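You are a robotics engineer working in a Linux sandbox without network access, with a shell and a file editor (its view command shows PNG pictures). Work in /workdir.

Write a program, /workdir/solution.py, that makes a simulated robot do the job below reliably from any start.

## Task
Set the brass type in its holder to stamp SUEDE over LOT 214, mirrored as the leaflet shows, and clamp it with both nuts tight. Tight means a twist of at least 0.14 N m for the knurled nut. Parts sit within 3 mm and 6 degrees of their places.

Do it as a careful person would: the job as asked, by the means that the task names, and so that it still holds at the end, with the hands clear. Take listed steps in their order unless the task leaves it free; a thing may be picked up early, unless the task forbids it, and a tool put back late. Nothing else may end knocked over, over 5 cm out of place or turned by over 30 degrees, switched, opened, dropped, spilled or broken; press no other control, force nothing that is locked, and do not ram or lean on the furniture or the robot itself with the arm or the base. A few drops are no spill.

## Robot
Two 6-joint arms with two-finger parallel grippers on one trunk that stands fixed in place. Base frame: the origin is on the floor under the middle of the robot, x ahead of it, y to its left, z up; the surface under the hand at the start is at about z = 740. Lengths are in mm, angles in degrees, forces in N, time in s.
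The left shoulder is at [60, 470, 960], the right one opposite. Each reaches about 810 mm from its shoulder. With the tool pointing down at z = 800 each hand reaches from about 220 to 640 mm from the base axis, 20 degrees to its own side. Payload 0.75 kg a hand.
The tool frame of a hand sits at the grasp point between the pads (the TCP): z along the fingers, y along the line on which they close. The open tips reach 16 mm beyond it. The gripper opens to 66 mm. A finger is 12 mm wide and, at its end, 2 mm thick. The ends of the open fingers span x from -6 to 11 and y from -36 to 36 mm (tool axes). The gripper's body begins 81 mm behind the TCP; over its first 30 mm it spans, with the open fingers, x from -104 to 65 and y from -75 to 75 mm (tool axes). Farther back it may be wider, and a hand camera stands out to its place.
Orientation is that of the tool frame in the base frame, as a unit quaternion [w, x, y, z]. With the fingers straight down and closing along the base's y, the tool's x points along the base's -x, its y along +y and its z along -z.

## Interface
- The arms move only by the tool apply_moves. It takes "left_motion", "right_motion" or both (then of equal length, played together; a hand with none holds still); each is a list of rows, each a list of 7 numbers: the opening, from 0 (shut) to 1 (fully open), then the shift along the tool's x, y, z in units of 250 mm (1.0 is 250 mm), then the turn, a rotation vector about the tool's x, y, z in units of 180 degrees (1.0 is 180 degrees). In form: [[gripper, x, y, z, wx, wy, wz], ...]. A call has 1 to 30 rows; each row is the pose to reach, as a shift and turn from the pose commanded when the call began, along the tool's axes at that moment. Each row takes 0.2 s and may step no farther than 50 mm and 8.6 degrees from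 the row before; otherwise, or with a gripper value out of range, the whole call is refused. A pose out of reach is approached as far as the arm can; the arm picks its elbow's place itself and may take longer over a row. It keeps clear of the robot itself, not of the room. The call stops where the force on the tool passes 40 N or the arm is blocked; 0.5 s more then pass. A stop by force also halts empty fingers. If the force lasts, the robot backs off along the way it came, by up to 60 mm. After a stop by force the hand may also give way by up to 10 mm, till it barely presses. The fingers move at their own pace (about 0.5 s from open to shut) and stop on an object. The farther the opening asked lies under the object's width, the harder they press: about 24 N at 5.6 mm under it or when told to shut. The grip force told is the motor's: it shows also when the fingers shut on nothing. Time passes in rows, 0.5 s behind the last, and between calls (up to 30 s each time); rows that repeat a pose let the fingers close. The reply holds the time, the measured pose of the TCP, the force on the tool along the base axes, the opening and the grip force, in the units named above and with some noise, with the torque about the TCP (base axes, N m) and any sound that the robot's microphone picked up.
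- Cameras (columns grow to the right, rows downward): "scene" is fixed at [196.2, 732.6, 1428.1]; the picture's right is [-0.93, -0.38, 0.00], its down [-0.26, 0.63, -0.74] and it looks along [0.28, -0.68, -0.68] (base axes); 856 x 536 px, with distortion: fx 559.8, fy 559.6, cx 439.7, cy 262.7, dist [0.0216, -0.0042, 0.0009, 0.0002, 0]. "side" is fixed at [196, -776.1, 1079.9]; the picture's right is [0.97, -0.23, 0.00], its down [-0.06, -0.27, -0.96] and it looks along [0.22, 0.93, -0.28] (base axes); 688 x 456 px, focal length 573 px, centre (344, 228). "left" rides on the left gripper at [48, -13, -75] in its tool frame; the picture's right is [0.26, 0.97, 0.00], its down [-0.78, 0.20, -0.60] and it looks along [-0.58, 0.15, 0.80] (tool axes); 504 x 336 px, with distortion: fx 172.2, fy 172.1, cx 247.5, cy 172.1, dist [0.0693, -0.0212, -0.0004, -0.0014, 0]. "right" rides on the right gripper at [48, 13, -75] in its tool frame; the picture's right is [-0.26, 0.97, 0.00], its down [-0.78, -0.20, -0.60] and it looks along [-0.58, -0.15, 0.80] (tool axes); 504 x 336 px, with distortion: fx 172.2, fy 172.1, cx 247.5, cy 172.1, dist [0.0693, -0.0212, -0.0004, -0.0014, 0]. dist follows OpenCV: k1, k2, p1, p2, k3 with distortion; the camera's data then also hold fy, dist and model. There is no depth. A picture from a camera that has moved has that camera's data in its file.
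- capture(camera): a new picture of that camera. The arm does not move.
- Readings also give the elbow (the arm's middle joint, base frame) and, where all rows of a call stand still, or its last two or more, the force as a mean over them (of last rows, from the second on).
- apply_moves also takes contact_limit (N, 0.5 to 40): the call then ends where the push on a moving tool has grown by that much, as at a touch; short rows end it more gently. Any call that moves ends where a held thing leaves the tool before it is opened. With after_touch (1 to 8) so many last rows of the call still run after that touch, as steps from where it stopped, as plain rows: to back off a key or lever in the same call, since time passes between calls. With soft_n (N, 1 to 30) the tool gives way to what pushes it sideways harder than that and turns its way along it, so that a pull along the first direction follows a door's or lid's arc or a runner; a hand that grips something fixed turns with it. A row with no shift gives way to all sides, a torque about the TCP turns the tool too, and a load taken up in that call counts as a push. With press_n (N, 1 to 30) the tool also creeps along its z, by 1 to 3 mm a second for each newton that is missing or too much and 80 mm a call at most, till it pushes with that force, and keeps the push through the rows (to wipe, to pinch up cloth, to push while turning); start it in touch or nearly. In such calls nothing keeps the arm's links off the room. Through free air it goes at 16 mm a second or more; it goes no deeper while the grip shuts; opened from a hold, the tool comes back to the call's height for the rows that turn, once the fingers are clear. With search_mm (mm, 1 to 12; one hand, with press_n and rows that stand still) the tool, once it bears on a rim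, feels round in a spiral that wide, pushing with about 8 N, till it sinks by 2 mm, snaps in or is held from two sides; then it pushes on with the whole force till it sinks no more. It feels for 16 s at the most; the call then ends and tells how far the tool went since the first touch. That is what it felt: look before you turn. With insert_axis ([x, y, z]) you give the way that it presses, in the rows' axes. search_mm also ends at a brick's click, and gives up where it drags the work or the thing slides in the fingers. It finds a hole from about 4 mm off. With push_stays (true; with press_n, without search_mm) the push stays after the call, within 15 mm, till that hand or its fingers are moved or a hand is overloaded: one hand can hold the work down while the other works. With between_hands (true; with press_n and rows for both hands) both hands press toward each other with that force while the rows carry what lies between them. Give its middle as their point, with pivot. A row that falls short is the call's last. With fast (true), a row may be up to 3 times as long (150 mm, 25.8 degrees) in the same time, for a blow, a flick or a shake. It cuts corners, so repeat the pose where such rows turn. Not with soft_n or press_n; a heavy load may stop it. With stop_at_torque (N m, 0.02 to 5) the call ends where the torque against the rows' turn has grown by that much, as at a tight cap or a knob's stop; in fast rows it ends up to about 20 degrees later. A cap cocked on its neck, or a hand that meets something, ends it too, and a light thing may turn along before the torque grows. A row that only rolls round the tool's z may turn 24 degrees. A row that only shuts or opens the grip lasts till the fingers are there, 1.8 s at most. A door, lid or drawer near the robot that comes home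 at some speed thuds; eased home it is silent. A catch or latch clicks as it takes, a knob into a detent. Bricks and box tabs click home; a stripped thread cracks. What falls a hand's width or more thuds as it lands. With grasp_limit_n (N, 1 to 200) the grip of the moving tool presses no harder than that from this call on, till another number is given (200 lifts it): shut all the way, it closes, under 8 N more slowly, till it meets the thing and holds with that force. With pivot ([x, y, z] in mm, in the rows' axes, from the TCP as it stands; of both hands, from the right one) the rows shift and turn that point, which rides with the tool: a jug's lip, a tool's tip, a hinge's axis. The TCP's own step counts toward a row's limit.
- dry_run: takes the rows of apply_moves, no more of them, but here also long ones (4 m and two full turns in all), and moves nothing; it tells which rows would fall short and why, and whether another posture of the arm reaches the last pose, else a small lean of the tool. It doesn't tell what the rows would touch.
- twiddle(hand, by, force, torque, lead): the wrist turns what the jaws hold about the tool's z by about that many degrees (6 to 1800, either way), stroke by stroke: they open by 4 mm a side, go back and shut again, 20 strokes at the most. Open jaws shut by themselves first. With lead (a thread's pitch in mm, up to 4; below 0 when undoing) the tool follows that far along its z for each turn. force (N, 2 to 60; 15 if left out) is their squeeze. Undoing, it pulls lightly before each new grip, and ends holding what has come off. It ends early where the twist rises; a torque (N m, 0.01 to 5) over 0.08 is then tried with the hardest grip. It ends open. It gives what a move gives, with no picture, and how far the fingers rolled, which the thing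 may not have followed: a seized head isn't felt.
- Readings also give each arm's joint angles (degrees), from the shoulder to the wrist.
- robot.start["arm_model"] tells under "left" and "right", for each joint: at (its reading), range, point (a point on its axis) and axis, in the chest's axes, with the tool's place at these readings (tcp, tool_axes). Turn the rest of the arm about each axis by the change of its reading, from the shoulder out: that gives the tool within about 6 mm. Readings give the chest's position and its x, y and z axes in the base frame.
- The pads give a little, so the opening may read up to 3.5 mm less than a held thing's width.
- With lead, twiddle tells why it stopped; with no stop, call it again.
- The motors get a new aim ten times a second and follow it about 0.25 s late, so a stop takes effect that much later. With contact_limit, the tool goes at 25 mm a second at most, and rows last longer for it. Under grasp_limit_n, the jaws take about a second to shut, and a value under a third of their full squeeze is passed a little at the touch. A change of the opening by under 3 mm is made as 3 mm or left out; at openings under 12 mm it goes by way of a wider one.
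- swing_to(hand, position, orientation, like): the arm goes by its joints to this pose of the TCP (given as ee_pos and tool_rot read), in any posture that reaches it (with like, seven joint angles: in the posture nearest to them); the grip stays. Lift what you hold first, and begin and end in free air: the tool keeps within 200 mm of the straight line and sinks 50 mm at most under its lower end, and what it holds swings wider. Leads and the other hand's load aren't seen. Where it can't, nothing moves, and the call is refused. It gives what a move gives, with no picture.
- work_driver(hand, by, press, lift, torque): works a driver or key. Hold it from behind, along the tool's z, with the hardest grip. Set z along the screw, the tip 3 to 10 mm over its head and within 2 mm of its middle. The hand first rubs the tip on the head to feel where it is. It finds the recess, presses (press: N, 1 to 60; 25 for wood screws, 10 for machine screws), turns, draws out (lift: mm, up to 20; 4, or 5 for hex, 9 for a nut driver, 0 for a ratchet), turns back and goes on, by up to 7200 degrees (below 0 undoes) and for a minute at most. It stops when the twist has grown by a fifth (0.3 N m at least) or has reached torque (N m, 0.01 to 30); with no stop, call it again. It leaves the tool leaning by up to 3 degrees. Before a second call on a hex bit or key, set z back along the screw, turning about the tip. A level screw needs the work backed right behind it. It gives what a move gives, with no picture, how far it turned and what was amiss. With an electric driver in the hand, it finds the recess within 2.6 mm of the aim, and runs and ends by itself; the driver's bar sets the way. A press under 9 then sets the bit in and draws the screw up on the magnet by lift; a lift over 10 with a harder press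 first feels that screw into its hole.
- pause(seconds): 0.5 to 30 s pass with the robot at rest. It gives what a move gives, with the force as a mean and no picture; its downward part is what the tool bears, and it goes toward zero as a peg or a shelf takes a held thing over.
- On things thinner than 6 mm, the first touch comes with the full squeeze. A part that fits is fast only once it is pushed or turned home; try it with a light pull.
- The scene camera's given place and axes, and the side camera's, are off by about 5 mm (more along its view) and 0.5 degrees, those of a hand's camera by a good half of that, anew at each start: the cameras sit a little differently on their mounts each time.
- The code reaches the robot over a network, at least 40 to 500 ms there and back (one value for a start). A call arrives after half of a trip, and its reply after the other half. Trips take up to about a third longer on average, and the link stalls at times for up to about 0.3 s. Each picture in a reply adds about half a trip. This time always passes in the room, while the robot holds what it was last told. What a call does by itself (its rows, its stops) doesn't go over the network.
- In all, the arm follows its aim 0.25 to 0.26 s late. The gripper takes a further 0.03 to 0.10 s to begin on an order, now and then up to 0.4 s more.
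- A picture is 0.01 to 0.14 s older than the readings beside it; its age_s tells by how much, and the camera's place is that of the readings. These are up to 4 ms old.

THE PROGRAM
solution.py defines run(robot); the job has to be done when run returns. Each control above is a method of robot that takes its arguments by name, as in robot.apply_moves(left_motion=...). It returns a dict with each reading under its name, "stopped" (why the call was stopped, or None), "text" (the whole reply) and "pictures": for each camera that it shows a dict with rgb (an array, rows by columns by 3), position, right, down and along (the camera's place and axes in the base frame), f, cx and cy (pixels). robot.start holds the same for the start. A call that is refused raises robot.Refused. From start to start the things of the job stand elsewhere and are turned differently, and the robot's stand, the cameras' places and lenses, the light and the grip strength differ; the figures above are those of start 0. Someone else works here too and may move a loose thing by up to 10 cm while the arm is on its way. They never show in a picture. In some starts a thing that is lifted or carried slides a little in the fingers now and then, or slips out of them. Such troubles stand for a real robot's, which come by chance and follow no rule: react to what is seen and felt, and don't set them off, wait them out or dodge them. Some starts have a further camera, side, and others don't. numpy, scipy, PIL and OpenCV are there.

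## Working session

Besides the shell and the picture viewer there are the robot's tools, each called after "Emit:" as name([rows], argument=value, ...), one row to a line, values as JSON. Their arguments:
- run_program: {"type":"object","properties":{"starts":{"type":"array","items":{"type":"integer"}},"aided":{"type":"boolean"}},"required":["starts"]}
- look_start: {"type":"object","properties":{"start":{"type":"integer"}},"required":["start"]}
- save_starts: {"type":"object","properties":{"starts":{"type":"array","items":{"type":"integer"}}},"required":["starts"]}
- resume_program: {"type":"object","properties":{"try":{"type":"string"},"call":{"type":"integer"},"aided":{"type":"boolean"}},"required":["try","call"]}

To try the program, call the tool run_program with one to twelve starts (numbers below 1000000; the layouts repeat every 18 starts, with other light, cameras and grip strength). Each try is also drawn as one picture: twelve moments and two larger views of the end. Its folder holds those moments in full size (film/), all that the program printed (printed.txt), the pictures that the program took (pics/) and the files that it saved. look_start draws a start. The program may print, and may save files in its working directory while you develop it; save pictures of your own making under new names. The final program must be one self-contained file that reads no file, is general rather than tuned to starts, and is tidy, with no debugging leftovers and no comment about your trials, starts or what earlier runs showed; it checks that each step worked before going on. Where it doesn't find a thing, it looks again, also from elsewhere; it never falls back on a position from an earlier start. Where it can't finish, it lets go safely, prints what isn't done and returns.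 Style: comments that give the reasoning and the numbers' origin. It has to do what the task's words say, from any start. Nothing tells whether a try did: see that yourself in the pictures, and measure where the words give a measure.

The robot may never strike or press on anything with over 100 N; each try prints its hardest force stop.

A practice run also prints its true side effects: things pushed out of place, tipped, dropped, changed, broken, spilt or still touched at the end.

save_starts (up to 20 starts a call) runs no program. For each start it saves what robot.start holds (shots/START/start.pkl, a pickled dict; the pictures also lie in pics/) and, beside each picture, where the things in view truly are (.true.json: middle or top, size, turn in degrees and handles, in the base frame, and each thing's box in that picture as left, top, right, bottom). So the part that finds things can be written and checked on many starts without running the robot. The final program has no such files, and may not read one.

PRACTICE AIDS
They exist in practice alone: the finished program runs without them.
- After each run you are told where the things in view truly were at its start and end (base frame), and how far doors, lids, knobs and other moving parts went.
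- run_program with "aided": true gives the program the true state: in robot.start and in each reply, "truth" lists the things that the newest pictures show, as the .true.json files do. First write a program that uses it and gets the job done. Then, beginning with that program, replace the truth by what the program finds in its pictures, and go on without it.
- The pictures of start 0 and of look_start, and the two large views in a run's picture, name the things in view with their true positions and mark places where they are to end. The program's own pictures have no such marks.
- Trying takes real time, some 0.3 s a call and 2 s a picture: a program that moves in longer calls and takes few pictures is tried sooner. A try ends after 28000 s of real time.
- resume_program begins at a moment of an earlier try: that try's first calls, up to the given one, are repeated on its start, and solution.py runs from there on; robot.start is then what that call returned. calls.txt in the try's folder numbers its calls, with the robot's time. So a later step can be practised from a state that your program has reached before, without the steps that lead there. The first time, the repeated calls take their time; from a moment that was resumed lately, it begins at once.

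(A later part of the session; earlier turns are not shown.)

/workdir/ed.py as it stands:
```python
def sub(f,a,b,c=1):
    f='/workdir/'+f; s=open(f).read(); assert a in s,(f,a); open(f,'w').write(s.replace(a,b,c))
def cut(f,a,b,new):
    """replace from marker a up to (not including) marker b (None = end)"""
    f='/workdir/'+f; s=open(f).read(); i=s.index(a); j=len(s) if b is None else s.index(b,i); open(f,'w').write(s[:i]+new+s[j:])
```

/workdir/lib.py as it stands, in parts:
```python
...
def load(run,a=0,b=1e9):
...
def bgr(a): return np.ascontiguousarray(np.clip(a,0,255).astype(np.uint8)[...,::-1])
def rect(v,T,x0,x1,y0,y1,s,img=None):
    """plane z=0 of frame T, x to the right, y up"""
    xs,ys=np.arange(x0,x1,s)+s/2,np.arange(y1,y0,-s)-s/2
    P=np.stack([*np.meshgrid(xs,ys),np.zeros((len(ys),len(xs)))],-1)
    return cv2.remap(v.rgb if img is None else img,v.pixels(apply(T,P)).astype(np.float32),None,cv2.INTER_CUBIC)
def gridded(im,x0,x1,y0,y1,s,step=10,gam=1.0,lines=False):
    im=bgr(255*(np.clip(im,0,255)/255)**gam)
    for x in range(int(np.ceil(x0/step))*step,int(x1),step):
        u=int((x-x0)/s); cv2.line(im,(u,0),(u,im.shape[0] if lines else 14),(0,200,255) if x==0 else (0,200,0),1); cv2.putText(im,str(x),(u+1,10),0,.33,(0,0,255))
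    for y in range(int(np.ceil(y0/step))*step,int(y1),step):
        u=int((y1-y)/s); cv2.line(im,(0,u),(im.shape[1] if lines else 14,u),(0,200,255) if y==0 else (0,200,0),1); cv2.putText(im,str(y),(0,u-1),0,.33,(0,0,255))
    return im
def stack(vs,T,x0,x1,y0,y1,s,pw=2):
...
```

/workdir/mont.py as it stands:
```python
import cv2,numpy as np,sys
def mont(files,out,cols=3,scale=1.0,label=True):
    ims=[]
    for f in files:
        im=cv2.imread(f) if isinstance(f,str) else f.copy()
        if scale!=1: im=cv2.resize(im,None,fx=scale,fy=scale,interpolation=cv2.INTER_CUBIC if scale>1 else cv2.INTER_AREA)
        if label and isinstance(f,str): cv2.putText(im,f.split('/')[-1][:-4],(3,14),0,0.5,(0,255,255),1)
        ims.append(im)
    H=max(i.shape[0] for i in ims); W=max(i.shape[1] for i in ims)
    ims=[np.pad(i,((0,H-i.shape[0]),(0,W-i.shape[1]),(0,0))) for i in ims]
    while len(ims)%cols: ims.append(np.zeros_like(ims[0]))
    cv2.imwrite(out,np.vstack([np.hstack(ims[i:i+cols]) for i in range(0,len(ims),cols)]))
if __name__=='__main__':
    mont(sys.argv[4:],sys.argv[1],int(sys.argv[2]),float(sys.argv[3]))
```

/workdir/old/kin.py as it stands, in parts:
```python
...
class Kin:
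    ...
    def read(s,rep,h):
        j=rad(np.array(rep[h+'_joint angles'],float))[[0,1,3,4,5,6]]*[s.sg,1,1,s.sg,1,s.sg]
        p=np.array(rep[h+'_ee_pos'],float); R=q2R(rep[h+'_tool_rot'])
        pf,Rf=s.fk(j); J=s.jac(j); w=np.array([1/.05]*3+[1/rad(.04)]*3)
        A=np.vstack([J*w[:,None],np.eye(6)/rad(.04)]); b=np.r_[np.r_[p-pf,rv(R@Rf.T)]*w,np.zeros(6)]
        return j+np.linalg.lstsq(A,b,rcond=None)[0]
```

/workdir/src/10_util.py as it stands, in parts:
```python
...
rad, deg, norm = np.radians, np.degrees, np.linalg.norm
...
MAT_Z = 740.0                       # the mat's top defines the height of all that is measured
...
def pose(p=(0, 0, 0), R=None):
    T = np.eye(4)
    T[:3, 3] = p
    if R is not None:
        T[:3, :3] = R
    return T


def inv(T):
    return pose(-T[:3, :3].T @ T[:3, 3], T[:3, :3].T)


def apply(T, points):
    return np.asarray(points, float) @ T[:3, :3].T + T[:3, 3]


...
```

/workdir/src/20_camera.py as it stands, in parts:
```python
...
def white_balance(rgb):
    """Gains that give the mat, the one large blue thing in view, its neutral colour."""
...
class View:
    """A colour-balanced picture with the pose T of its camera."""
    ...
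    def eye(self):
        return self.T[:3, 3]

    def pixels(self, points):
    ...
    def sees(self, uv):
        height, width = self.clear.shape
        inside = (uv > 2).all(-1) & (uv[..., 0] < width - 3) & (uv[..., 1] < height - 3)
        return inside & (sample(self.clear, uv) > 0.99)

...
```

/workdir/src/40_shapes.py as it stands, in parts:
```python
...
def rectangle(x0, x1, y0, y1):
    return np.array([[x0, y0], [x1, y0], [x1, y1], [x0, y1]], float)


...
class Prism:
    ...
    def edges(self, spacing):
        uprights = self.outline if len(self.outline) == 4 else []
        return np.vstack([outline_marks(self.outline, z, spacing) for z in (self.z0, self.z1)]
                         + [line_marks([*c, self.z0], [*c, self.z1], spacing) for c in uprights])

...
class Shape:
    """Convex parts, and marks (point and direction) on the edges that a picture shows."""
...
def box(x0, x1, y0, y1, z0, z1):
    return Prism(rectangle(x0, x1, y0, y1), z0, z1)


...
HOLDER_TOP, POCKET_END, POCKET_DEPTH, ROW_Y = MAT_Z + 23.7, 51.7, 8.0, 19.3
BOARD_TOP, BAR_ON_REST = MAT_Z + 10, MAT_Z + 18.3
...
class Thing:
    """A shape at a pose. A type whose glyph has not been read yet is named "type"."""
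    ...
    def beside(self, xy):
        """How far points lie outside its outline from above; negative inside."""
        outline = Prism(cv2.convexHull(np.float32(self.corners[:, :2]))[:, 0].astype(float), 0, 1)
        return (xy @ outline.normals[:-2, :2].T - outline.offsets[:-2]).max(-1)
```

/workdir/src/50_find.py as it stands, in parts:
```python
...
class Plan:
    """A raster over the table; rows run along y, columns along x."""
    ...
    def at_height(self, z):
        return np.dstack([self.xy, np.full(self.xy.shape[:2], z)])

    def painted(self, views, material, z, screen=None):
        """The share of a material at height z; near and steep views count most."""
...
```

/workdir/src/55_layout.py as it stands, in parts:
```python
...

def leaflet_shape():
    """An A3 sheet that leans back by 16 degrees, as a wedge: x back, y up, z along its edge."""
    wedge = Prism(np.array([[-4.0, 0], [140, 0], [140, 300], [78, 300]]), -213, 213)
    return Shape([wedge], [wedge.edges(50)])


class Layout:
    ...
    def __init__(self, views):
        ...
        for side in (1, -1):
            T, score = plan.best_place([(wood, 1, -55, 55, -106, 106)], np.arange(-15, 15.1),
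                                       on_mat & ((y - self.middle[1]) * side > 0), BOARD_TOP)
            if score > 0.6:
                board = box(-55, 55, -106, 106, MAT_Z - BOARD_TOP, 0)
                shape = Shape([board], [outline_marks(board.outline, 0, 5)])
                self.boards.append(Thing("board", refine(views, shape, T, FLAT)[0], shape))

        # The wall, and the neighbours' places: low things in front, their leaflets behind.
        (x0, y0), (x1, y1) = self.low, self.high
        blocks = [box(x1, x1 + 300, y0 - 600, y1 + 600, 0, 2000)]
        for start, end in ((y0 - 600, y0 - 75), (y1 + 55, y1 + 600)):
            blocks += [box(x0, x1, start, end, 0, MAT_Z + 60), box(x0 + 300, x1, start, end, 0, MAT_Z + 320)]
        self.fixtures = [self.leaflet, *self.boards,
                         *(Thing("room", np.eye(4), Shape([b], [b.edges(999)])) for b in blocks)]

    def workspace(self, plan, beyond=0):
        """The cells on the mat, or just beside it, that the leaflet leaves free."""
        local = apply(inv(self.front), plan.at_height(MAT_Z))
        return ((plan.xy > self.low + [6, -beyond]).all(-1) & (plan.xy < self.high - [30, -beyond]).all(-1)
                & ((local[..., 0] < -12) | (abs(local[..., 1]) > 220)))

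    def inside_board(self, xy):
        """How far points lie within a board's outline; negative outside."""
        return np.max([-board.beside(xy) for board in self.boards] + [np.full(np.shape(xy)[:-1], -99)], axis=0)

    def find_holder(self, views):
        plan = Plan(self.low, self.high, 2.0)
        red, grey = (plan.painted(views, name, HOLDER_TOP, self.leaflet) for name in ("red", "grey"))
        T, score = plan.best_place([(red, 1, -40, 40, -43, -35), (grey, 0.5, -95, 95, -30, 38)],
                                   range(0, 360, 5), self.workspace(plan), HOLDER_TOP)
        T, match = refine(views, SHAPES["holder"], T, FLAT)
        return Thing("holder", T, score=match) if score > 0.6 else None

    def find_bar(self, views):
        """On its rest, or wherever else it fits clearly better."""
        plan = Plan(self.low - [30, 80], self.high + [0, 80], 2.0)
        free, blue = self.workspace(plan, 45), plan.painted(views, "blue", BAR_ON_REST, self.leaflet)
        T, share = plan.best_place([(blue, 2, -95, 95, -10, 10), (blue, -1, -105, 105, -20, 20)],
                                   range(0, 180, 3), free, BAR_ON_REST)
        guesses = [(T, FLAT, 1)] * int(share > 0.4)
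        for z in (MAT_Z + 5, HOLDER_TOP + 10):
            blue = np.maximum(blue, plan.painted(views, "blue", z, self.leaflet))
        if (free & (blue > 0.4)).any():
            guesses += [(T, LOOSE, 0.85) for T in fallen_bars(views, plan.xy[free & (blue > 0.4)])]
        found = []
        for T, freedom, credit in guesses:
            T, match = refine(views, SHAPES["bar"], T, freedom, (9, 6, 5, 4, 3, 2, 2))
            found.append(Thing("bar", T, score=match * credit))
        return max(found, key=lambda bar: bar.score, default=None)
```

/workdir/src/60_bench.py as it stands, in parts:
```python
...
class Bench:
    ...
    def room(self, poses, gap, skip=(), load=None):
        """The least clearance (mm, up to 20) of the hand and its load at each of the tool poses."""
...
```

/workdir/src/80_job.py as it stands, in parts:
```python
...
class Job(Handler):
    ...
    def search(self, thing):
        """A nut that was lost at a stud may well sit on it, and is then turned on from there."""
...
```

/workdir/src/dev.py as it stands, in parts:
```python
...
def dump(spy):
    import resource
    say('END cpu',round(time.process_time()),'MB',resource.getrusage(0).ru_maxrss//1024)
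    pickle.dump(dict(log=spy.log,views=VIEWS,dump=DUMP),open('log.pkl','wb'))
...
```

```bash
cd /workdir && grep -v "apply_moves$\|capture$" runs/060_start108/calls.txt | head -40; cat lib.py; cat m46.py
```

```text
1 1.0 s swing_to
2 2.0 s swing_to
803 1821.4 s swing_to
920 2101.7 s swing_to
1033 2376.2 s swing_to
1143 2655.1 s swing_to
1253 2933.2 s swing_to
1376 3223.5 s swing_to
1492 3505.0 s swing_to
1611 3795.0 s swing_to
import glob,pickle,sys,json,time
for f in sorted(glob.glob('/workdir/src/[0-9]*.py')): exec(compile(open(f).read(),f,'exec'))
from mont import mont
say=print; truth_miss=lambda *a:''; checkpoint=lambda *a:0
np.set_printoptions(precision=2,suppress=True,linewidth=170)
def load(run,a=0,b=1e9):
    f=sorted(glob.glob(f'/workdir/runs/{run}/log.pkl'))[-1]; d=pickle.load(open(f,'rb')); V=[]
    caps=[i for i,l in enumerate(d['log']) if l[0]=='capture']
    files=sorted(glob.glob(f[:-7]+'pics/*.png'),key=lambda s:int(s.split('/')[-1].split('_')[0])); files=dict(zip(caps[::-1],files[::-1]))
    for m in d['views']:
        if not a<=m['call']<=b: continue
        p=d['log'][m['call']][2]['pictures'][m['arm']]
        v=View(p if 'rgb' in p else dict(p,rgb=cv2.imread(files[m['call']])[...,::-1]),m['gains']); v.__dict__.update(m); v.tool=v.T@inv(v.cam); V.append(v.without(finger_solids(v.tool,v.gap)))
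    return d,V
def bgr(a): return np.ascontiguousarray(np.clip(a,0,255).astype(np.uint8)[...,::-1])
def rect(v,T,x0,x1,y0,y1,s,img=None):
    """plane z=0 of frame T, x to the right, y up"""
    xs,ys=np.arange(x0,x1,s)+s/2,np.arange(y1,y0,-s)-s/2
    P=np.stack([*np.meshgrid(xs,ys),np.zeros((len(ys),len(xs)))],-1)
    return cv2.remap(v.rgb if img is None else img,v.pixels(apply(T,P)).astype(np.float32),None,cv2.INTER_CUBIC)
def gridded(im,x0,x1,y0,y1,s,step=10,gam=1.0,lines=False):
    im=bgr(255*(np.clip(im,0,255)/255)**gam)
    for x in range(int(np.ceil(x0/step))*step,int(x1),step):
        u=int((x-x0)/s); cv2.line(im,(u,0),(u,im.shape[0] if lines else 14),(0,200,255) if x==0 else (0,200,0),1); cv2.putText(im,str(x),(u+1,10),0,.33,(0,0,255))
    for y in range(int(np.ceil(y0/step))*step,int(y1),step):
        u=int((y1-y)/s); cv2.line(im,(0,u),(im.shape[1] if lines else 14,u),(0,200,255) if y==0 else (0,200,0),1); cv2.putText(im,str(y),(0,u-1),0,.33,(0,0,255))
    return im
def stack(vs,T,x0,x1,y0,y1,s,pw=2):
    acc=0;W=0
    xs,ys=np.arange(x0,x1,s)+s/2,np.arange(y1,y0,-s)-s/2
    P=apply(T,np.stack([*np.meshgrid(xs,ys),np.zeros((len(ys),len(xs)))],-1))
    for v in vs:
        uv=v.pixels(P).astype(np.float32); d=v.eye-P; r=norm(d,axis=-1)
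        w=v.sees(uv)*(np.maximum(d@T[:3,2],0)/r**2*100)**pw
        acc=acc+w[...,None]*cv2.remap(v.rgb,uv,None,cv2.INTER_CUBIC); W=W+w
    return (acc/(W[...,None]+1e-9)).astype(np.float32)
def facing(v,c,half=24,n=160):
    """virtual upright camera aimed at c"""
    d=unit(c-v.eye); r=unit(np.cross(d,Z)); u=np.cross(r,d)
    return rect(v,pose(c,np.array([r,u,-d]).T),-half,half,-half,half,2*half/n)
def overlay(v,shape,T,half=22,n=220,gam=.7,c=None):
    c=T[:3,3] if c is None else c
    d=unit(c-v.eye); r=unit(np.cross(d,Z)); u=np.cross(r,d); F=pose(c,np.array([r,u,-d]).T)
    im=bgr(255*(np.clip(rect(v,F,-half,half,-half,half,2*half/n),0,255)/255)**gam)
    if shape is None: return im
    m=shape.marks[~shape.hides(shape.marks[:,:3],apply(inv(T),v.eye))]
    P=apply(inv(F)@T,m[:,:3]); e=apply(inv(F),v.eye); P=P[:,:2]*e[2]/(e[2]-P[:,2:])
    for x,y in P:
        i,j=int((half-y)*n/2/half),int((x+half)*n/2/half)
        if 0<=i<n and 0<=j<n: im[i,j]=(0,0,255) if n<200 else (0,255,0)
    return im
def groups(run):
    d,V=load(run); G={}
    for v in V:
        if v.tag: G.setdefault(tuple(v.tag[1]),[]).append(v)
    out=[]
    for t in d['dump']['truth']:
        c=np.array(t['centre'])+d['dump']['off']
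        vs=[v for k in G for v in G[k] if v.tag[0]==t['name'] and norm(np.array(k)-c)<(3 if t['size'][0]<100 else 100)]
        out.append((t,c,vs))
    return out,V
def thing_of(t):
    if t is None: return None
    if t['name'] in SHAPES: return Thing(t['name'],t['T'],score=t['score'])
    parts=[Prism(*p) for p in t['parts']]
    return Thing(t['name'],t['T'],Shape(parts,[p.edges(5) if t['name']=='type' else p.edges(200) for p in parts]),t['score'])
def bench_of(d,key='state',robot=None):
    s=d['dump'][key]
    class R: start=d['log'][0][2] if 'arm_model' in d['log'][0][2] and len(d['log'][0][2].get('pictures',()))>1 else pickle.load(open('/workdir/shots/0/start.pkl','rb'))
    b=Job(robot or R)
    for a,f,si in zip(b.arms,s['fits'],s['sight']): a.fit=f.copy(); a.sightings=list(si)
    L=b.layout=Layout.__new__(Layout); L.__dict__.update(s['layout']); L.fixtures=[thing_of(t) for t in L.fixtures]
    L.leaflet=L.fixtures[0]; L.boards=[t for t in L.fixtures if t.name=='board']
    b.holder,b.rest=(thing_of(s[k]) for k in ('holder','rest'))
    b.loose=[thing_of(t) for t in s['loose']]; b.fitted=[thing_of(t) for t in s['fitted']]
    return b
exec(open('/workdir/lib.py').read())
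def job_of(run,key):
    d,V=load(run,0,0); s=d['dump'][key]; b=bench_of(d,key)
    for a,st in zip(b.arms,s['arms']): a.__dict__.update(st)
    b.placed={k:b.fitted[i] for k,i in s['placed'].items()}; b.active={a.name:a for a in b.arms}.get(s['active']); return d,b
if __name__=='__main__':
    d,b=job_of('039_start5','piece8'); t=b.find('spacer'); seat=b.seat_of(-ROW_Y,3)
    goals=[b.holder.T@shifted(seat,-5*X)@pose(R=about(Z,h)) for h in (0,180)]
    P=Planner(b,t,goals)
    for st in (1,2):
        for g in np.flatnonzero(np.isfinite(P.put[st])):
            arm,fr,w=P.grips[g]; T=P.states[st]@fr; c=P.put[st,g]
            cr=P.crowding(False,st,g)
            if st==1: print(arm.name,w,'dir',b.local(T)[:3,2].round(2),round(c,1),cr.min().round(1),deg(arm.joints_for(T@pose([-3,0,-13]))).round())
```

```bash
cd /workdir && ls runs/060_start108/pics/*.png | sed 's/.*\///' | sort -n | awk -F_ '$1>680 && $1<830' | tr '\n' ' '; cat mont.py; python3 - <<'E'
import json,glob
fs=sorted(glob.glob('/workdir/runs/060_start108/pics/*.json'),key=lambda s:int(s.split('/')[-1].split('_')[0]))
for f in fs:
    n=int(f.split('/')[-1].split('_')[0])
    if 640<n<830: print(f.split('/')[-1],json.load(open(f))['position'])
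E
```

```text
692_left.png 740_left.png 746_right.png 748_right.png 750_right.png 752_right.png 754_right.png 756_right.png 758_right.png 760_right.png 762_right.png 764_right.png 766_right.png 768_right.png 770_right.png 774_left.png 776_left.png 778_left.png 780_left.png 782_left.png 784_left.png 787_left.png 790_right.png 792_right.png 794_right.png 798_left.png 800_left.png 802_left.png 804_left.png 806_left.png 808_left.png 810_left.png 813_left.png 817_right.png 819_right.png 821_right.png 824_left.png 826_left.png 828_left.png import cv2,numpy as np,sys
def mont(files,out,cols=3,scale=1.0,label=True):
    ims=[]
    for f in files:
        im=cv2.imread(f) if isinstance(f,str) else f.copy()
        if scale!=1: im=cv2.resize(im,None,fx=scale,fy=scale,interpolation=cv2.INTER_CUBIC if scale>1 else cv2.INTER_AREA)
        if label and isinstance(f,str): cv2.putText(im,f.split('/')[-1][:-4],(3,14),0,0.5,(0,255,255),1)
        ims.append(im)
    H=max(i.shape[0] for i in ims); W=max(i.shape[1] for i in ims)
    ims=[np.pad(i,((0,H-i.shape[0]),(0,W-i.shape[1]),(0,0))) for i in ims]
    while len(ims)%cols: ims.append(np.zeros_like(ims[0]))
    cv2.imwrite(out,np.vstack([np.hstack(ims[i:i+cols]) for i in range(0,len(ims),cols)]))
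if __name__=='__main__':
    mont(sys.argv[4:],sys.argv[1],int(sys.argv[2]),float(sys.argv[3]))
645_left.json [486.4, 5.3, 875.3]
655_left.json [485.3, 5.4, 875.3]
692_left.json [486.0, 4.5, 875.5]
740_left.json [495.3, 75.4, 859.6]
746_right.json [266.8, -267.5, 885.9]
748_right.json [232.4, -299.8, 883.2]
750_right.json [415.6, -295.0, 884.0]
752_right.json [486.9, -342.1, 883.2]
754_right.json [369.6, -324.5, 891.2]
756_right.json [592.2, -258.4, 889.6]
758_right.json [350.8, -157.3, 894.1]
760_right.json [360.6, -114.3, 859.8]
762_right.json [491.1, -152.4, 849.1]
764_right.json [436.6, -163.0, 881.1]
766_right.json [542.9, -53.9, 904.9]
768_right.json [359.8, 44.4, 896.4]
770_right.json [458.7, 86.3, 905.1]
774_left.json [452.1, 238.8, 868.3]
776_left.json [473.2, 215.0, 856.5]
778_left.json [227.8, 206.9, 888.4]
780_left.json [258.3, 295.9, 878.2]
782_left.json [486.1, 319.8, 869.4]
784_left.json [469.8, 290.9, 890.1]
787_left.json [364.8, 285.2, 889.2]
790_right.json [520.5, -88.3, 877.2]
792_right.json [630.2, -170.4, 919.6]
794_right.json [535.5, -160.8, 858.6]
798_left.json [565.2, 8.4, 916.3]
800_left.json [365.7, 50.3, 875.4]
802_left.json [348.0, 148.5, 885.0]
804_left.json [255.6, 115.2, 872.3]
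806_left.json [269.9, 16.6, 871.2]
808_left.json [382.2, -5.2, 884.2]
810_left.json [487.6, 28.3, 914.6]
813_left.json [394.1, 79.4, 872.7]
817_right.json [442.9, -70.7, 871.3]
819_right.json [411.6, -79.7, 863.9]
821_right.json [499.5, -34.1, 877.8]
824_left.json [414.5, 90.3, 878.3]
826_left.json [503.8, 95.4, 862.8]
828_left.json [483.7, 77.1, 883.0]
```

```bash
cd /workdir/runs/060_start108/pics && python3 /workdir/mont.py /workdir/o.png 3 1 746_right.png 748_right.png 750_right.png 752_right.png 754_right.png 756_right.png
```

```text
(no output)
```

View /workdir/o.png

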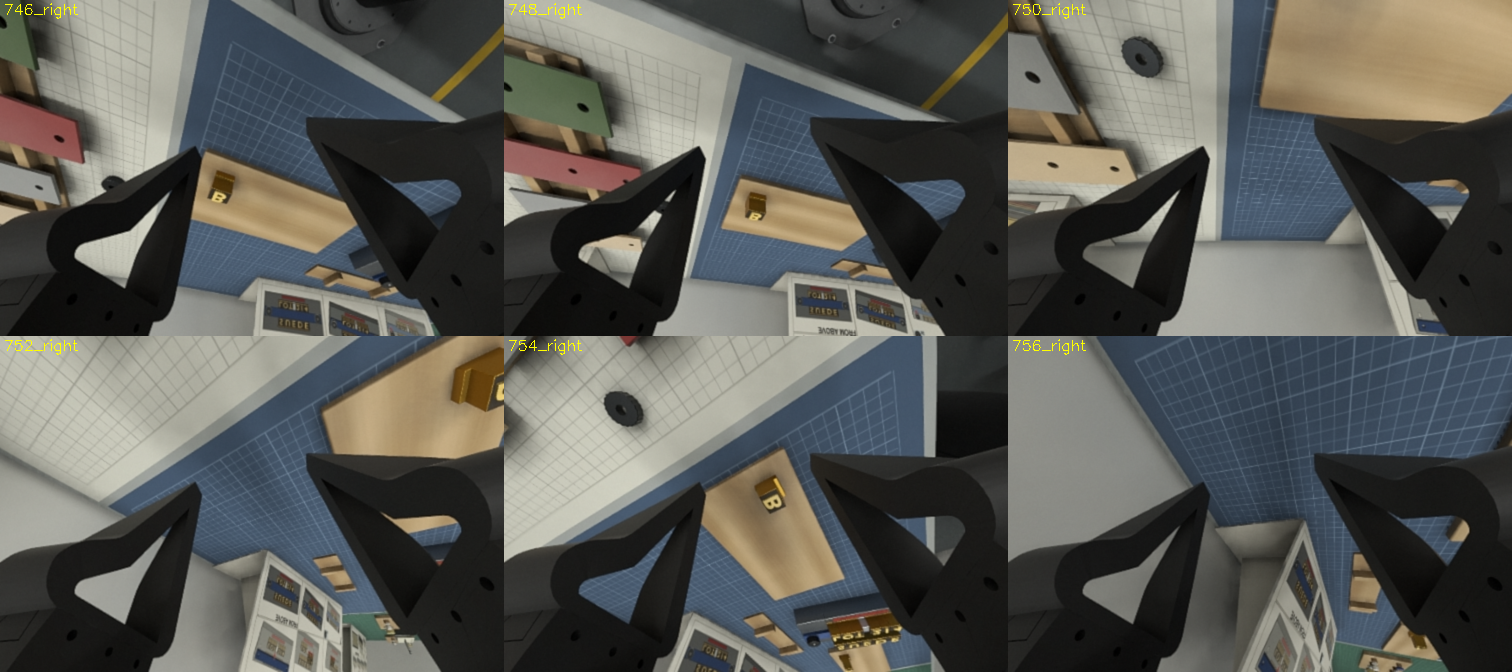

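```bash
cd /workdir && cat > m84.py <<'E'
# jumps of loose things that no hand was near
import pickle,glob,numpy as np
from numpy.linalg import norm
for f in sorted(glob.glob('runs/05*/log.pkl')+glob.glob('runs/04[2-9]*/log.pkl')):
    d=pickle.load(open(f,'rb')); log=d['log']
    def th(r):
        t=r.get('truth') or []; return t['things'] if isinstance(t,dict) else t
    if not th(log[0][2]): continue
    L=[s['layout'] for s in d['dump'].values() if isinstance(s,dict) and s.get('layout')]
    if not L: continue
    off=d['dump'].get('off',np.zeros(3))[:2]; low,high=L[0]['low']-off,L[0]['high']-off
    first=[]; grips=[]; out=[]
    for i,(n,kw,r) in enumerate(log):
        for h in('left','right'):
            if h+'_ee_pos' in r and r.get(h+'_grip_force',0)>5: grips.append((i,np.array(r[h+'_ee_pos'])))
        if n not in('capture','start'): continue
        for t in th(r):
            c=np.array(t['centre'])
            if all(norm(c-u[1])>4 for u in first):
                if i>0 and c[2]<768 and all(norm(c[:2]-p[:2])>30 for j,p in grips): out.append((i,t['name'],c,t['tilt']))
                first.append((t['name'],c,i))
    print(f[5:-8],'mat',low.round(),high.round(),[(i,n[:7],c.tolist(),t) for i,n,c,t in out if i>75])
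E
python3 m84.py | cut -c1-330
```

```text
042_start1 mat [ 311. -198.] [781. 538.] [(118, 'brass t', [392.0, 14.0, 750.0], 90)]
042_start17 mat [ 363. -296.] [831. 438.] [(260, 'brass t', [637.0, -90.0, 753.0], 0)]
042_start3 mat [ 311. -347.] [781. 389.] []
042_start5 mat [ 311. -349.] [783. 389.] []
043_start17 mat [ 362. -295.] [830. 439.] []
044_start17 mat [ 363. -295.] [831. 439.] []
045_start10 mat [ 310. -249.] [780. 487.] []
045_start3 mat [ 311. -348.] [781. 388.] [(386, 'brass t', [104.0, -139.0, 54.0], 99)]
045_start6 mat [ 312. -298.] [782. 438.] [(423, 'clamp b', [457.0, 329.0, 752.0], 0)]
045_start8 mat [ 261. -248.] [731. 488.] [(382, 'clamp b', [400.0, 266.0, 752.0], 0)]
048_start6 mat [ 311. -298.] [781. 438.] []
049_start3 mat [ 311. -348.] [781. 388.] []
050_start11 mat [ 311. -248.] [779. 488.] []
050_start12 mat [ 312. -248.] [782. 488.] []
050_start13 mat [ 261. -247.] [731. 489.] []
050_start9 mat [ 262. -298.] [732. 438.] []
051_start11 mat [ 310. -248.] [780. 488.] []
051_start14 mat [ 261. -399.] [731. 337.] []
051_start15 mat [ 312. -197.] [780. 537.] []
051_start16 mat [ 260. -399.] [732. 337.] []
051_start35 mat [ 361. -297.] [833. 437.] [(468, 'clamp b', [400.0, 291.0, 742.0], 0)]
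052_start3 mat [ 311. -348.] [781. 388.] [(383, 'clamp b', [641.0, 334.0, 742.0], 0)]
052_start37 mat [ 310. -197.] [780. 539.] [(109, 'brass t', [549.0, -137.0, 750.0], 90)]
052_start38 mat [ 260. -297.] [730. 437.] []
052_start41 mat [ 311. -346.] [781. 390.] [(82, 'brass t', [364.0, -128.0, 753.0], 0)]
052_start6 mat [ 311. -298.] [783. 438.] [(328, 'brass t', [647.0, 247.0, 748.0], 90), (538, 'clamp b', [457.0, 330.0, 752.0], 0)]
053_start6 mat [ 311. -298.] [783. 438.] []
054_start23 mat [ 312. -348.] [782. 390.] []
054_start36 mat [ 260. -298.] [730. 438.] [(320, 'brass t', [287.0, -26.0, 753.0], 180)]
054_start39 mat [ 311. -347.] [781. 389.] [(729, 'clamp b', [643.0, 338.0, 742.0], 0)]
054_start42 mat [ 310. -297.] [782. 437.] [(502, 'clamp b', [456.0, 322.0, 752.0], 0)]
054_start53 mat [ 362. -296.] [832. 438.] [(610, 'clamp b', [665.0, 199.0, 752.0], 6)]
055_start55 mat [ 311. -198.] [781. 540.] []
055_start56 mat [ 262. -297.] [732. 439.] []
055_start62 mat [ 261. -248.] [731. 488.] []
055_start64 mat [ 309. -249.] [781. 487.] [(172, 'brass t', [545.0, 276.0, 750.0], 99)]
055_start67 mat [ 262. -247.] [732. 489.] []
058_start58 mat [ 261. -198.] [733. 538.] []
058_start61 mat [ 261. -198.] [731. 540.] []
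058_start63 mat [ 260. -297.] [730. 439.] []
058_start65 mat [ 311. -249.] [783. 489.] []
058_start66 mat [ 310. -248.] [782. 488.] []
058_start82 mat [ 310. -248.] [780. 488.] []
059_start57 mat [ 310. -348.] [782. 388.] [(535, 'clamp b', [553.0, 236.0, 742.0], 0), (690, 'knurled', [608.0, -87.0, 744.0], 0)]
059_start60 mat [ 311. -299.] [783. 437.] [(520, 'clamp b', [454.0, 328.0, 752.0], 0)]
059_start68 mat [ 262. -399.] [730. 337.] []
059_start69 mat [ 310. -199.] [782. 537.] []
059_start70 mat [ 261. -397.] [729. 337.] []
059_start71 mat [ 361. -296.] [833. 438.] [(535, 'clamp b', [644.0, 283.0, 742.0], 0)]
```

```bash
cd /workdir && ls shots/0/pics shots/0; python3 mont.py o.png 3 0.62 $(for s in 0 1 5 7 13 17; do ls shots/$s/pics/*scene.png; done)
```

```text
shots/0:
pics
start.pkl

shots/0/pics:
000_left.json
000_left.png
000_left.true.json
000_right.json
000_right.png
000_right.true.json
000_scene.json
000_scene.png
000_scene.true.json
000_side.json
000_side.png
000_side.true.json
```

View /workdir/o.png

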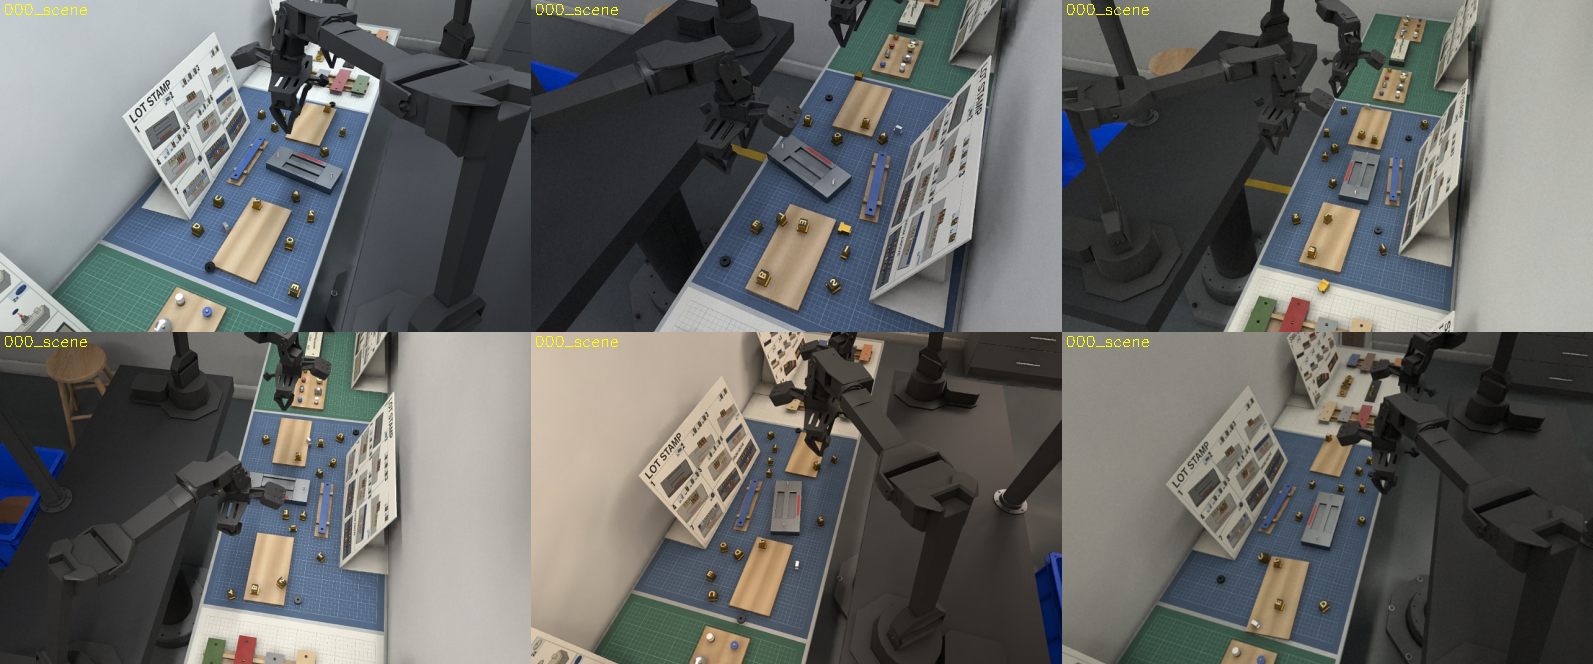

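```bash
cd /workdir && cat >> lib.py <<'E'
def raw_views(run,a=0,b=1e9):
    """views of a run without log: nominal camera poses"""
    V=[]; gains={}
    for f in sorted(glob.glob(f'/workdir/runs/{run}/pics/*.json'),key=lambda s:int(s.split('/')[-1].split('_')[0])):
        n,cam=f.split('/')[-1][:-5].split('_'); n=int(n)
        if cam not in('left','right') or not(n==0 or a<=n<=b): continue
        p=json.load(open(f)); p['rgb']=cv2.imread(f[:-4]+'png')[...,::-1]
        gains.setdefault(cam,white_balance(p['rgb'])); v=View(p,gains[cam]); v.n=n; v.cam_name=cam
        if a<=n<=b: V.append(v)
    return V
E
cat > m85.py <<'E'
exec(open('/workdir/lib.py').read())
V=raw_views('060_start108',0,745); ims=[]
for v in V:
    c=np.array([420,-330,744.])
    if v.sees(v.pixels([c]))[0] and norm(v.eye-c)<330:
        im=bgr(rect(v,pose(c),-110,110,-110,110,1.1)); cv2.putText(im,f'{v.n} {v.cam_name}',(2,12),0,.45,(0,0,255)); ims.append(im)
print(len(ims)); mont(ims[:32],'o.png',8)
E
python3 m85.py
```

```text
15
```

View /workdir/o.png

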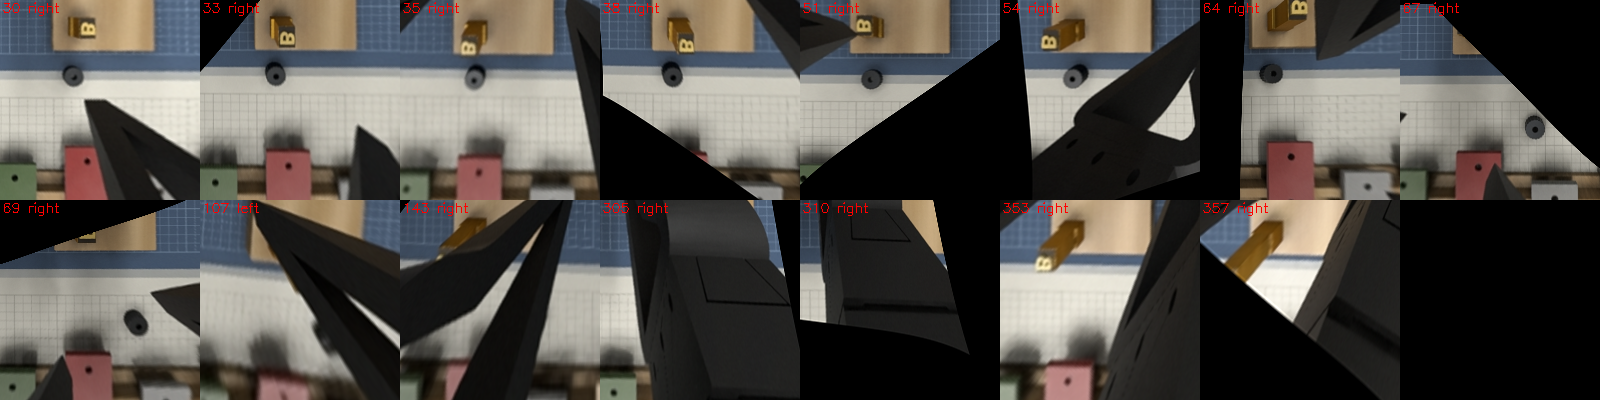

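```bash
cd /workdir && cat > m86.py <<'E'
exec(open('/workdir/lib.py').read())
ims=[]
for run in ('058_start63','059_start71','059_start68'):
    d,V=load(run,0,110); L=[s['layout'] for s in d['dump'].values() if isinstance(s,dict) and s.get('layout')][0]
    low,high=L['low'],L['high']; print(run,low,high)
    for y,a,b in((low[1],-200,40),(high[1],-40,200)):
        T=pose([low[0],y,MAT_Z+0]); im=stack(V,T,-20,500,a,b,1.0,6)
        ims.append(gridded(im,-20,500,a,b,1.0,25))
mont(ims[::2]+ims[1::2],'o.png',3)
E
python3 m86.py
```

```text
058_start63 [ 242.39 -316.8 ] [712.39 419.2 ]
059_start71 [ 342.4  -316.04] [814.4  417.96]
059_start68 [ 243.95 -418.19] [711.95 317.81]
```

View /workdir/o.png

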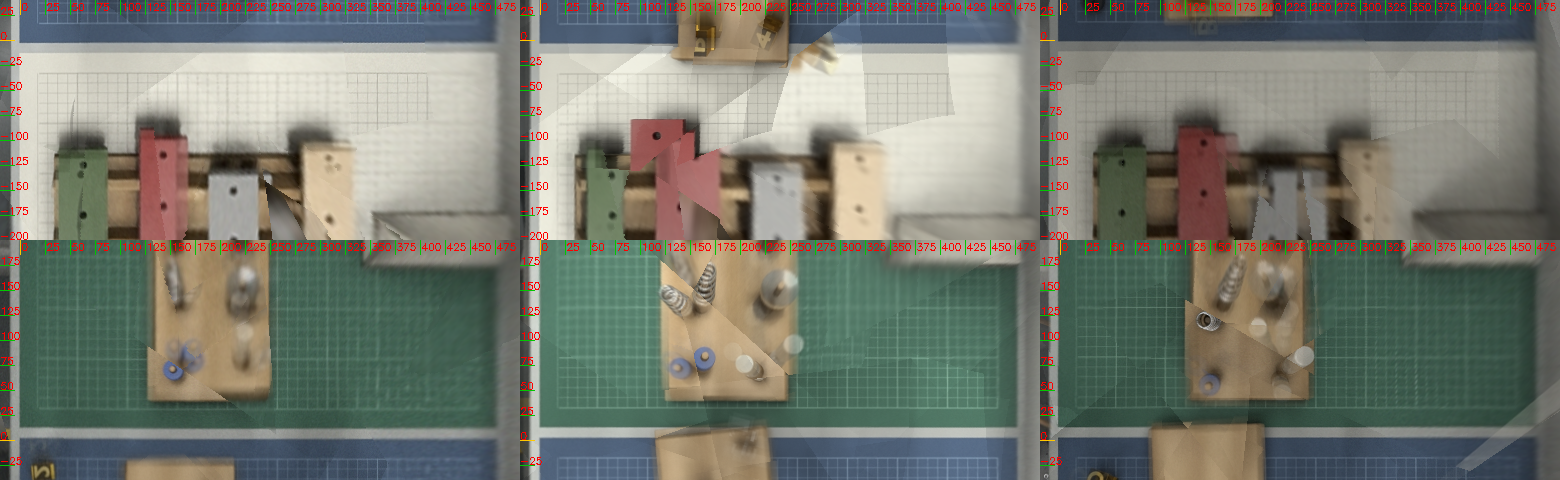

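```bash
cd /workdir && cat > m87.py <<'E'
import pickle,glob,numpy as np,json,re
mats={}
for f in sorted(glob.glob('runs/05*/log.pkl')):
    s=int(re.search(r'start(\d+)',f)[1])%18
    if s in mats: continue
    d=pickle.load(open(f,'rb')); L=[x['layout'] for x in d['dump'].values() if isinstance(x,dict) and x.get('layout')]
    if not L or 'off' not in d['dump']: continue
    off=d['dump']['off'][:2]; low,high=L[0]['low']-off,L[0]['high']-off; mats[s]=low,high
    things={}
    for n,kw,r in d['log'][:45]:
        t=r.get('truth') or []; t=t['things'] if isinstance(t,dict) else t
        for u in t: things[tuple(u['centre'])]=u['name']
    out=[]
    for c,n in things.items():
        for side,b in(('R',low[1]-c[1]),('L',c[1]-high[1])):
            if b>-60: out.append(f'{n.split()[0]} {side} x{c[0]-low[0]:.0f} b{b:.0f} z{c[2]:.0f}')
    print(s,low.round(),out)
pickle.dump(mats,open('mats.pkl','wb'))
E
python3 m87.py | sort -n
cat > m88.py <<'E'
exec(open('/workdir/lib.py').read())
ims=[]
d,V=load('059_start71',0,110); L=[s['layout'] for s in d['dump'].values() if isinstance(s,dict) and s.get('layout')][0]
low,high=L['low'],L['high']
for y,a,b in((low[1],-190,-40),(high[1],20,170)):
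    for z in (10,20,30,40):
        T=pose([low[0],y,MAT_Z+z]); im=stack(V,T,0,340,a,b,.85,1)
        im=gridded(im,0,340,a,b,.85,25); cv2.putText(im,f'z{z}',(300,160),0,.6,(255,0,0),2); ims.append(im)
mont(ims,'o.png',4)
E
python3 m88.py
```

```text
0 [ 260. -298.] ['brass L x21 b-44 z753', 'knurled L x207 b-25 z751', 'knurled R x128 b6 z744']
1 [ 310. -197.] ['brass L x107 b0 z748', 'knurled R x41 b-58 z744']
2 [ 260. -297.] ['brass L x289 b-21 z753', 'brass L x48 b-59 z753', 'brass R x92 b-4 z753']
3 [ 311. -348.] ['brass L x38 b-43 z753']
4 [ 261. -198.] ['brass R x340 b-8 z753', 'brass L x296 b-35 z753', 'brass L x175 b-8 z753']
5 [ 311. -346.] ['brass R x176 b27 z750', 'spacer L x128 b-33 z760']
6 [ 311. -298.] ['spacer L x318 b-28 z750', 'brass R x35 b-45 z753']
7 [ 261. -198.] ['brass R x69 b-31 z753', 'knurled L x370 b-52 z744', 'knurled R x248 b-45 z744']
8 [ 261. -248.] ['brass R x355 b-52 z753', 'brass L x56 b-37 z753', 'brass R x118 b-18 z763', 'brass L x183 b-58 z753', 'knurled R x299 b-24 z744']
9 [ 262. -298.] ['brass L x22 b-33 z753']
10 [ 309. -249.] []
11 [ 311. -248.] ['brass L x239 b-36 z751', 'knurled L x57 b-26 z744']
12 [ 312. -248.] ['brass R x26 b-57 z753']
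13 [ 261. -247.] ['brass L x262 b-35 z753', 'knurled L x171 b-1 z744', 'knurled R x228 b-12 z744']
14 [ 261. -399.] ['brass L x47 b-43 z753', 'knurled R x35 b-39 z744']
15 [ 312. -197.] ['brass L x86 b-7 z763', 'brass L x238 b2 z753', 'brass R x64 b-45 z753', 'brass R x202 b-54 z763']
16 [ 260. -399.] []
17 [ 361. -297.] ['spacer L x206 b-4 z760', 'brass R x233 b-14 z763']
```

View /workdir/o.png

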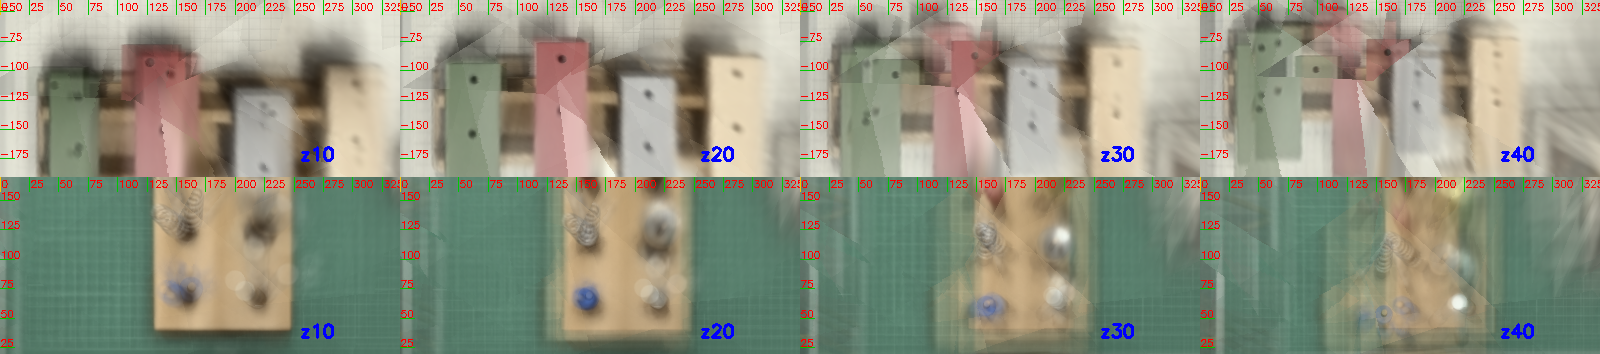

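```bash
cd /workdir
cat > m89.py <<'E'
exec(open('/workdir/lib.py').read())
import re
ims=[];seen=set()
for f in sorted(glob.glob('runs/05[0-9]*/log.pkl')):
    s=int(re.search(r'start(\d+)',f)[1])%18
    if s in seen or '053' in f or '056' in f or '057' in f: continue
    d,V=load(f[5:-8],0,60); L=[x['layout'] for x in d['dump'].values() if isinstance(x,dict) and x.get('layout')]
    if not L: continue
    seen.add(s); low,high=L[0]['low'],L[0]['high']; pair=[]
    for y,a,b,z,boxes in((high[1],0,210,10,[(126,254,35,300),(140,240,50,300),(330,470,165,300)]),(low[1],-210,0,21,[(20,315,-300,-75),(330,470,-300,-165)])):
        im=bgr(stack(V,pose([low[0],y,MAT_Z+z]),0,480,a,b,2,2))
        for x0,x1,y0,y1 in boxes: cv2.rectangle(im,(x0//2,(b-y0)//2),(x1//2,(b-y1)//2),(0,0,255),1)
        pair.append(im)
    im=np.vstack(pair); cv2.putText(im,str(s),(2,112),0,.5,(255,0,0),2); ims.append(im)
mont(ims,'o.png',6)
E
python3 m89.py
```

```text
(no output)
```

View /workdir/o.png

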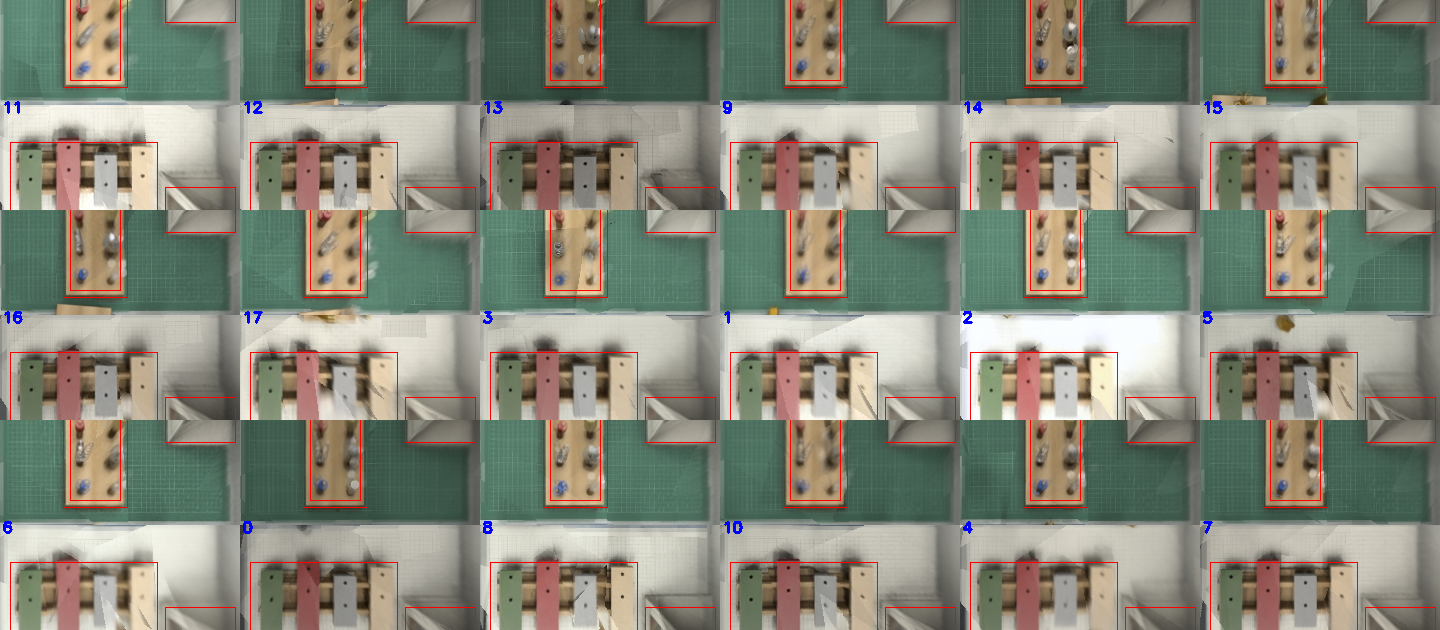

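```bash
cd /workdir && python3 - <<'E'
from ed import *
sub('src/55_layout.py','''def leaflet_shape():''','''# The neighbours' places are part of the room. Blocks round what stands there: the side (1 is
# left), start and end behind the mat's front edge, distance beyond the mat's side, and height.
NEIGHBOURS = [(-1, 20, 315, 105, 25),                                                       # a rack
              (-1, 32, 88, 94, 25), (-1, 110, 165, 75, 25), (-1, 255, 315, 87, 25),         # its swatches
              (1, 126, 254, 35, 11), (1, 140, 240, 50, 45),                                 # a board of caps
              (-1, 0, 470, 155, 60), (1, 0, 470, 155, 60),                                  # all further off
              (-1, 325, 470, 155, 320), (1, 325, 470, 155, 320)]                            # two leaflets
# Zones, by the distance beyond the mat's sides. The parts are laid out up to 30 mm beyond them,
# and may be moved or tumble by 100 mm more.
OWN, NEXT_DOOR, ANYWHERE = (-np.inf, 45), (35, 135), (-np.inf, 135)


def leaflet_shape():''')
cut('src/55_layout.py','''        # The wall, and the neighbours' places''','''    def inside_board''','''        (x0, y0), (x1, y1) = self.low, self.high
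        blocks = [box(x1, x1 + 300, y0 - 600, y1 + 600, 0, 2000)]       # the wall
        for side, start, end, beyond, height in NEIGHBOURS:
            span = (y1 + beyond, y1 + 600) if side > 0 else (y0 - 600, y0 - beyond)
            blocks.append(box(x0 + start, x0 + end, *span, 0, MAT_Z + height))
        self.fixtures = [self.leaflet, *self.boards,
                         *(Thing("room", np.eye(4), Shape([b], [b.edges(999)])) for b in blocks)]

    def plan_of(self, zone, cell):
        """A raster with room round a zone, and its cells in that zone that nothing fixed takes up."""
        plan = Plan(self.low - [30, zone[1] + 35], self.high + [0, zone[1] + 35], cell)
        x, y = plan.xy.transpose(2, 0, 1)
        beyond = np.maximum(self.low[1] - y, y - self.high[1])
        local = apply(inv(self.front), plan.at_height(MAT_Z))
        return plan, np.all([x > self.low[0] + 6, x < self.high[0] - 30, beyond > zone[0], beyond < zone[1],
                             (local[..., 0] < -12) | (abs(local[..., 1]) > 220),
                             *(thing.beside(plan.xy) > 3 for thing in self.fixtures if thing.name == "room")], 0)

''')
sub('src/55_layout.py','''        plan = Plan(self.low, self.high, 2.0)
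        red, grey''','''        plan, free = self.plan_of(OWN, 2.0)
        red, grey''')
sub('src/55_layout.py','''range(0, 360, 5), self.workspace(plan), HOLDER_TOP)''','''range(0, 360, 5), free, HOLDER_TOP)''')
sub('src/55_layout.py','''        plan = Plan(self.low - [30, 80], self.high + [0, 80], 2.0)
        free, blue = self.workspace(plan, 45), plan.painted(views, "blue", BAR_ON_REST, self.leaflet)
''','''        plan, free = self.plan_of(OWN, 2.0)
        blue = plan.painted(views, "blue", BAR_ON_REST, self.leaflet)
''')
E
grep -n "workspace\|look_everywhere\|take_stock\|search_everywhere" src/*.py
```

```text
src/60_bench.py:243:        self.holder = self.layout.find_holder(views) or self.layout.find_holder(self.look_everywhere())
src/60_bench.py:248:            self.take_stock(views, kind)
src/60_bench.py:250:    def look_everywhere(self):
src/60_bench.py:253:        unseen, views = plan.at_height(MAT_Z)[self.layout.workspace(plan, 45)], []
src/60_bench.py:316:    def take_stock(self, views, kind, near=None):
src/60_bench.py:326:        free = self.layout.workspace(plan, 45)
src/60_bench.py:375:            return self.take_stock(views, thing.kind, thing.at[:2])
src/60_bench.py:376:        found = self.layout.find_holder(views) or self.layout.find_holder(self.look_everywhere())
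src/60_bench.py:381:    def search_everywhere(self, kind):
src/60_bench.py:383:        self.take_stock(self.look_everywhere(), kind)
src/80_job.py:47:                self.search_everywhere(kind)
```

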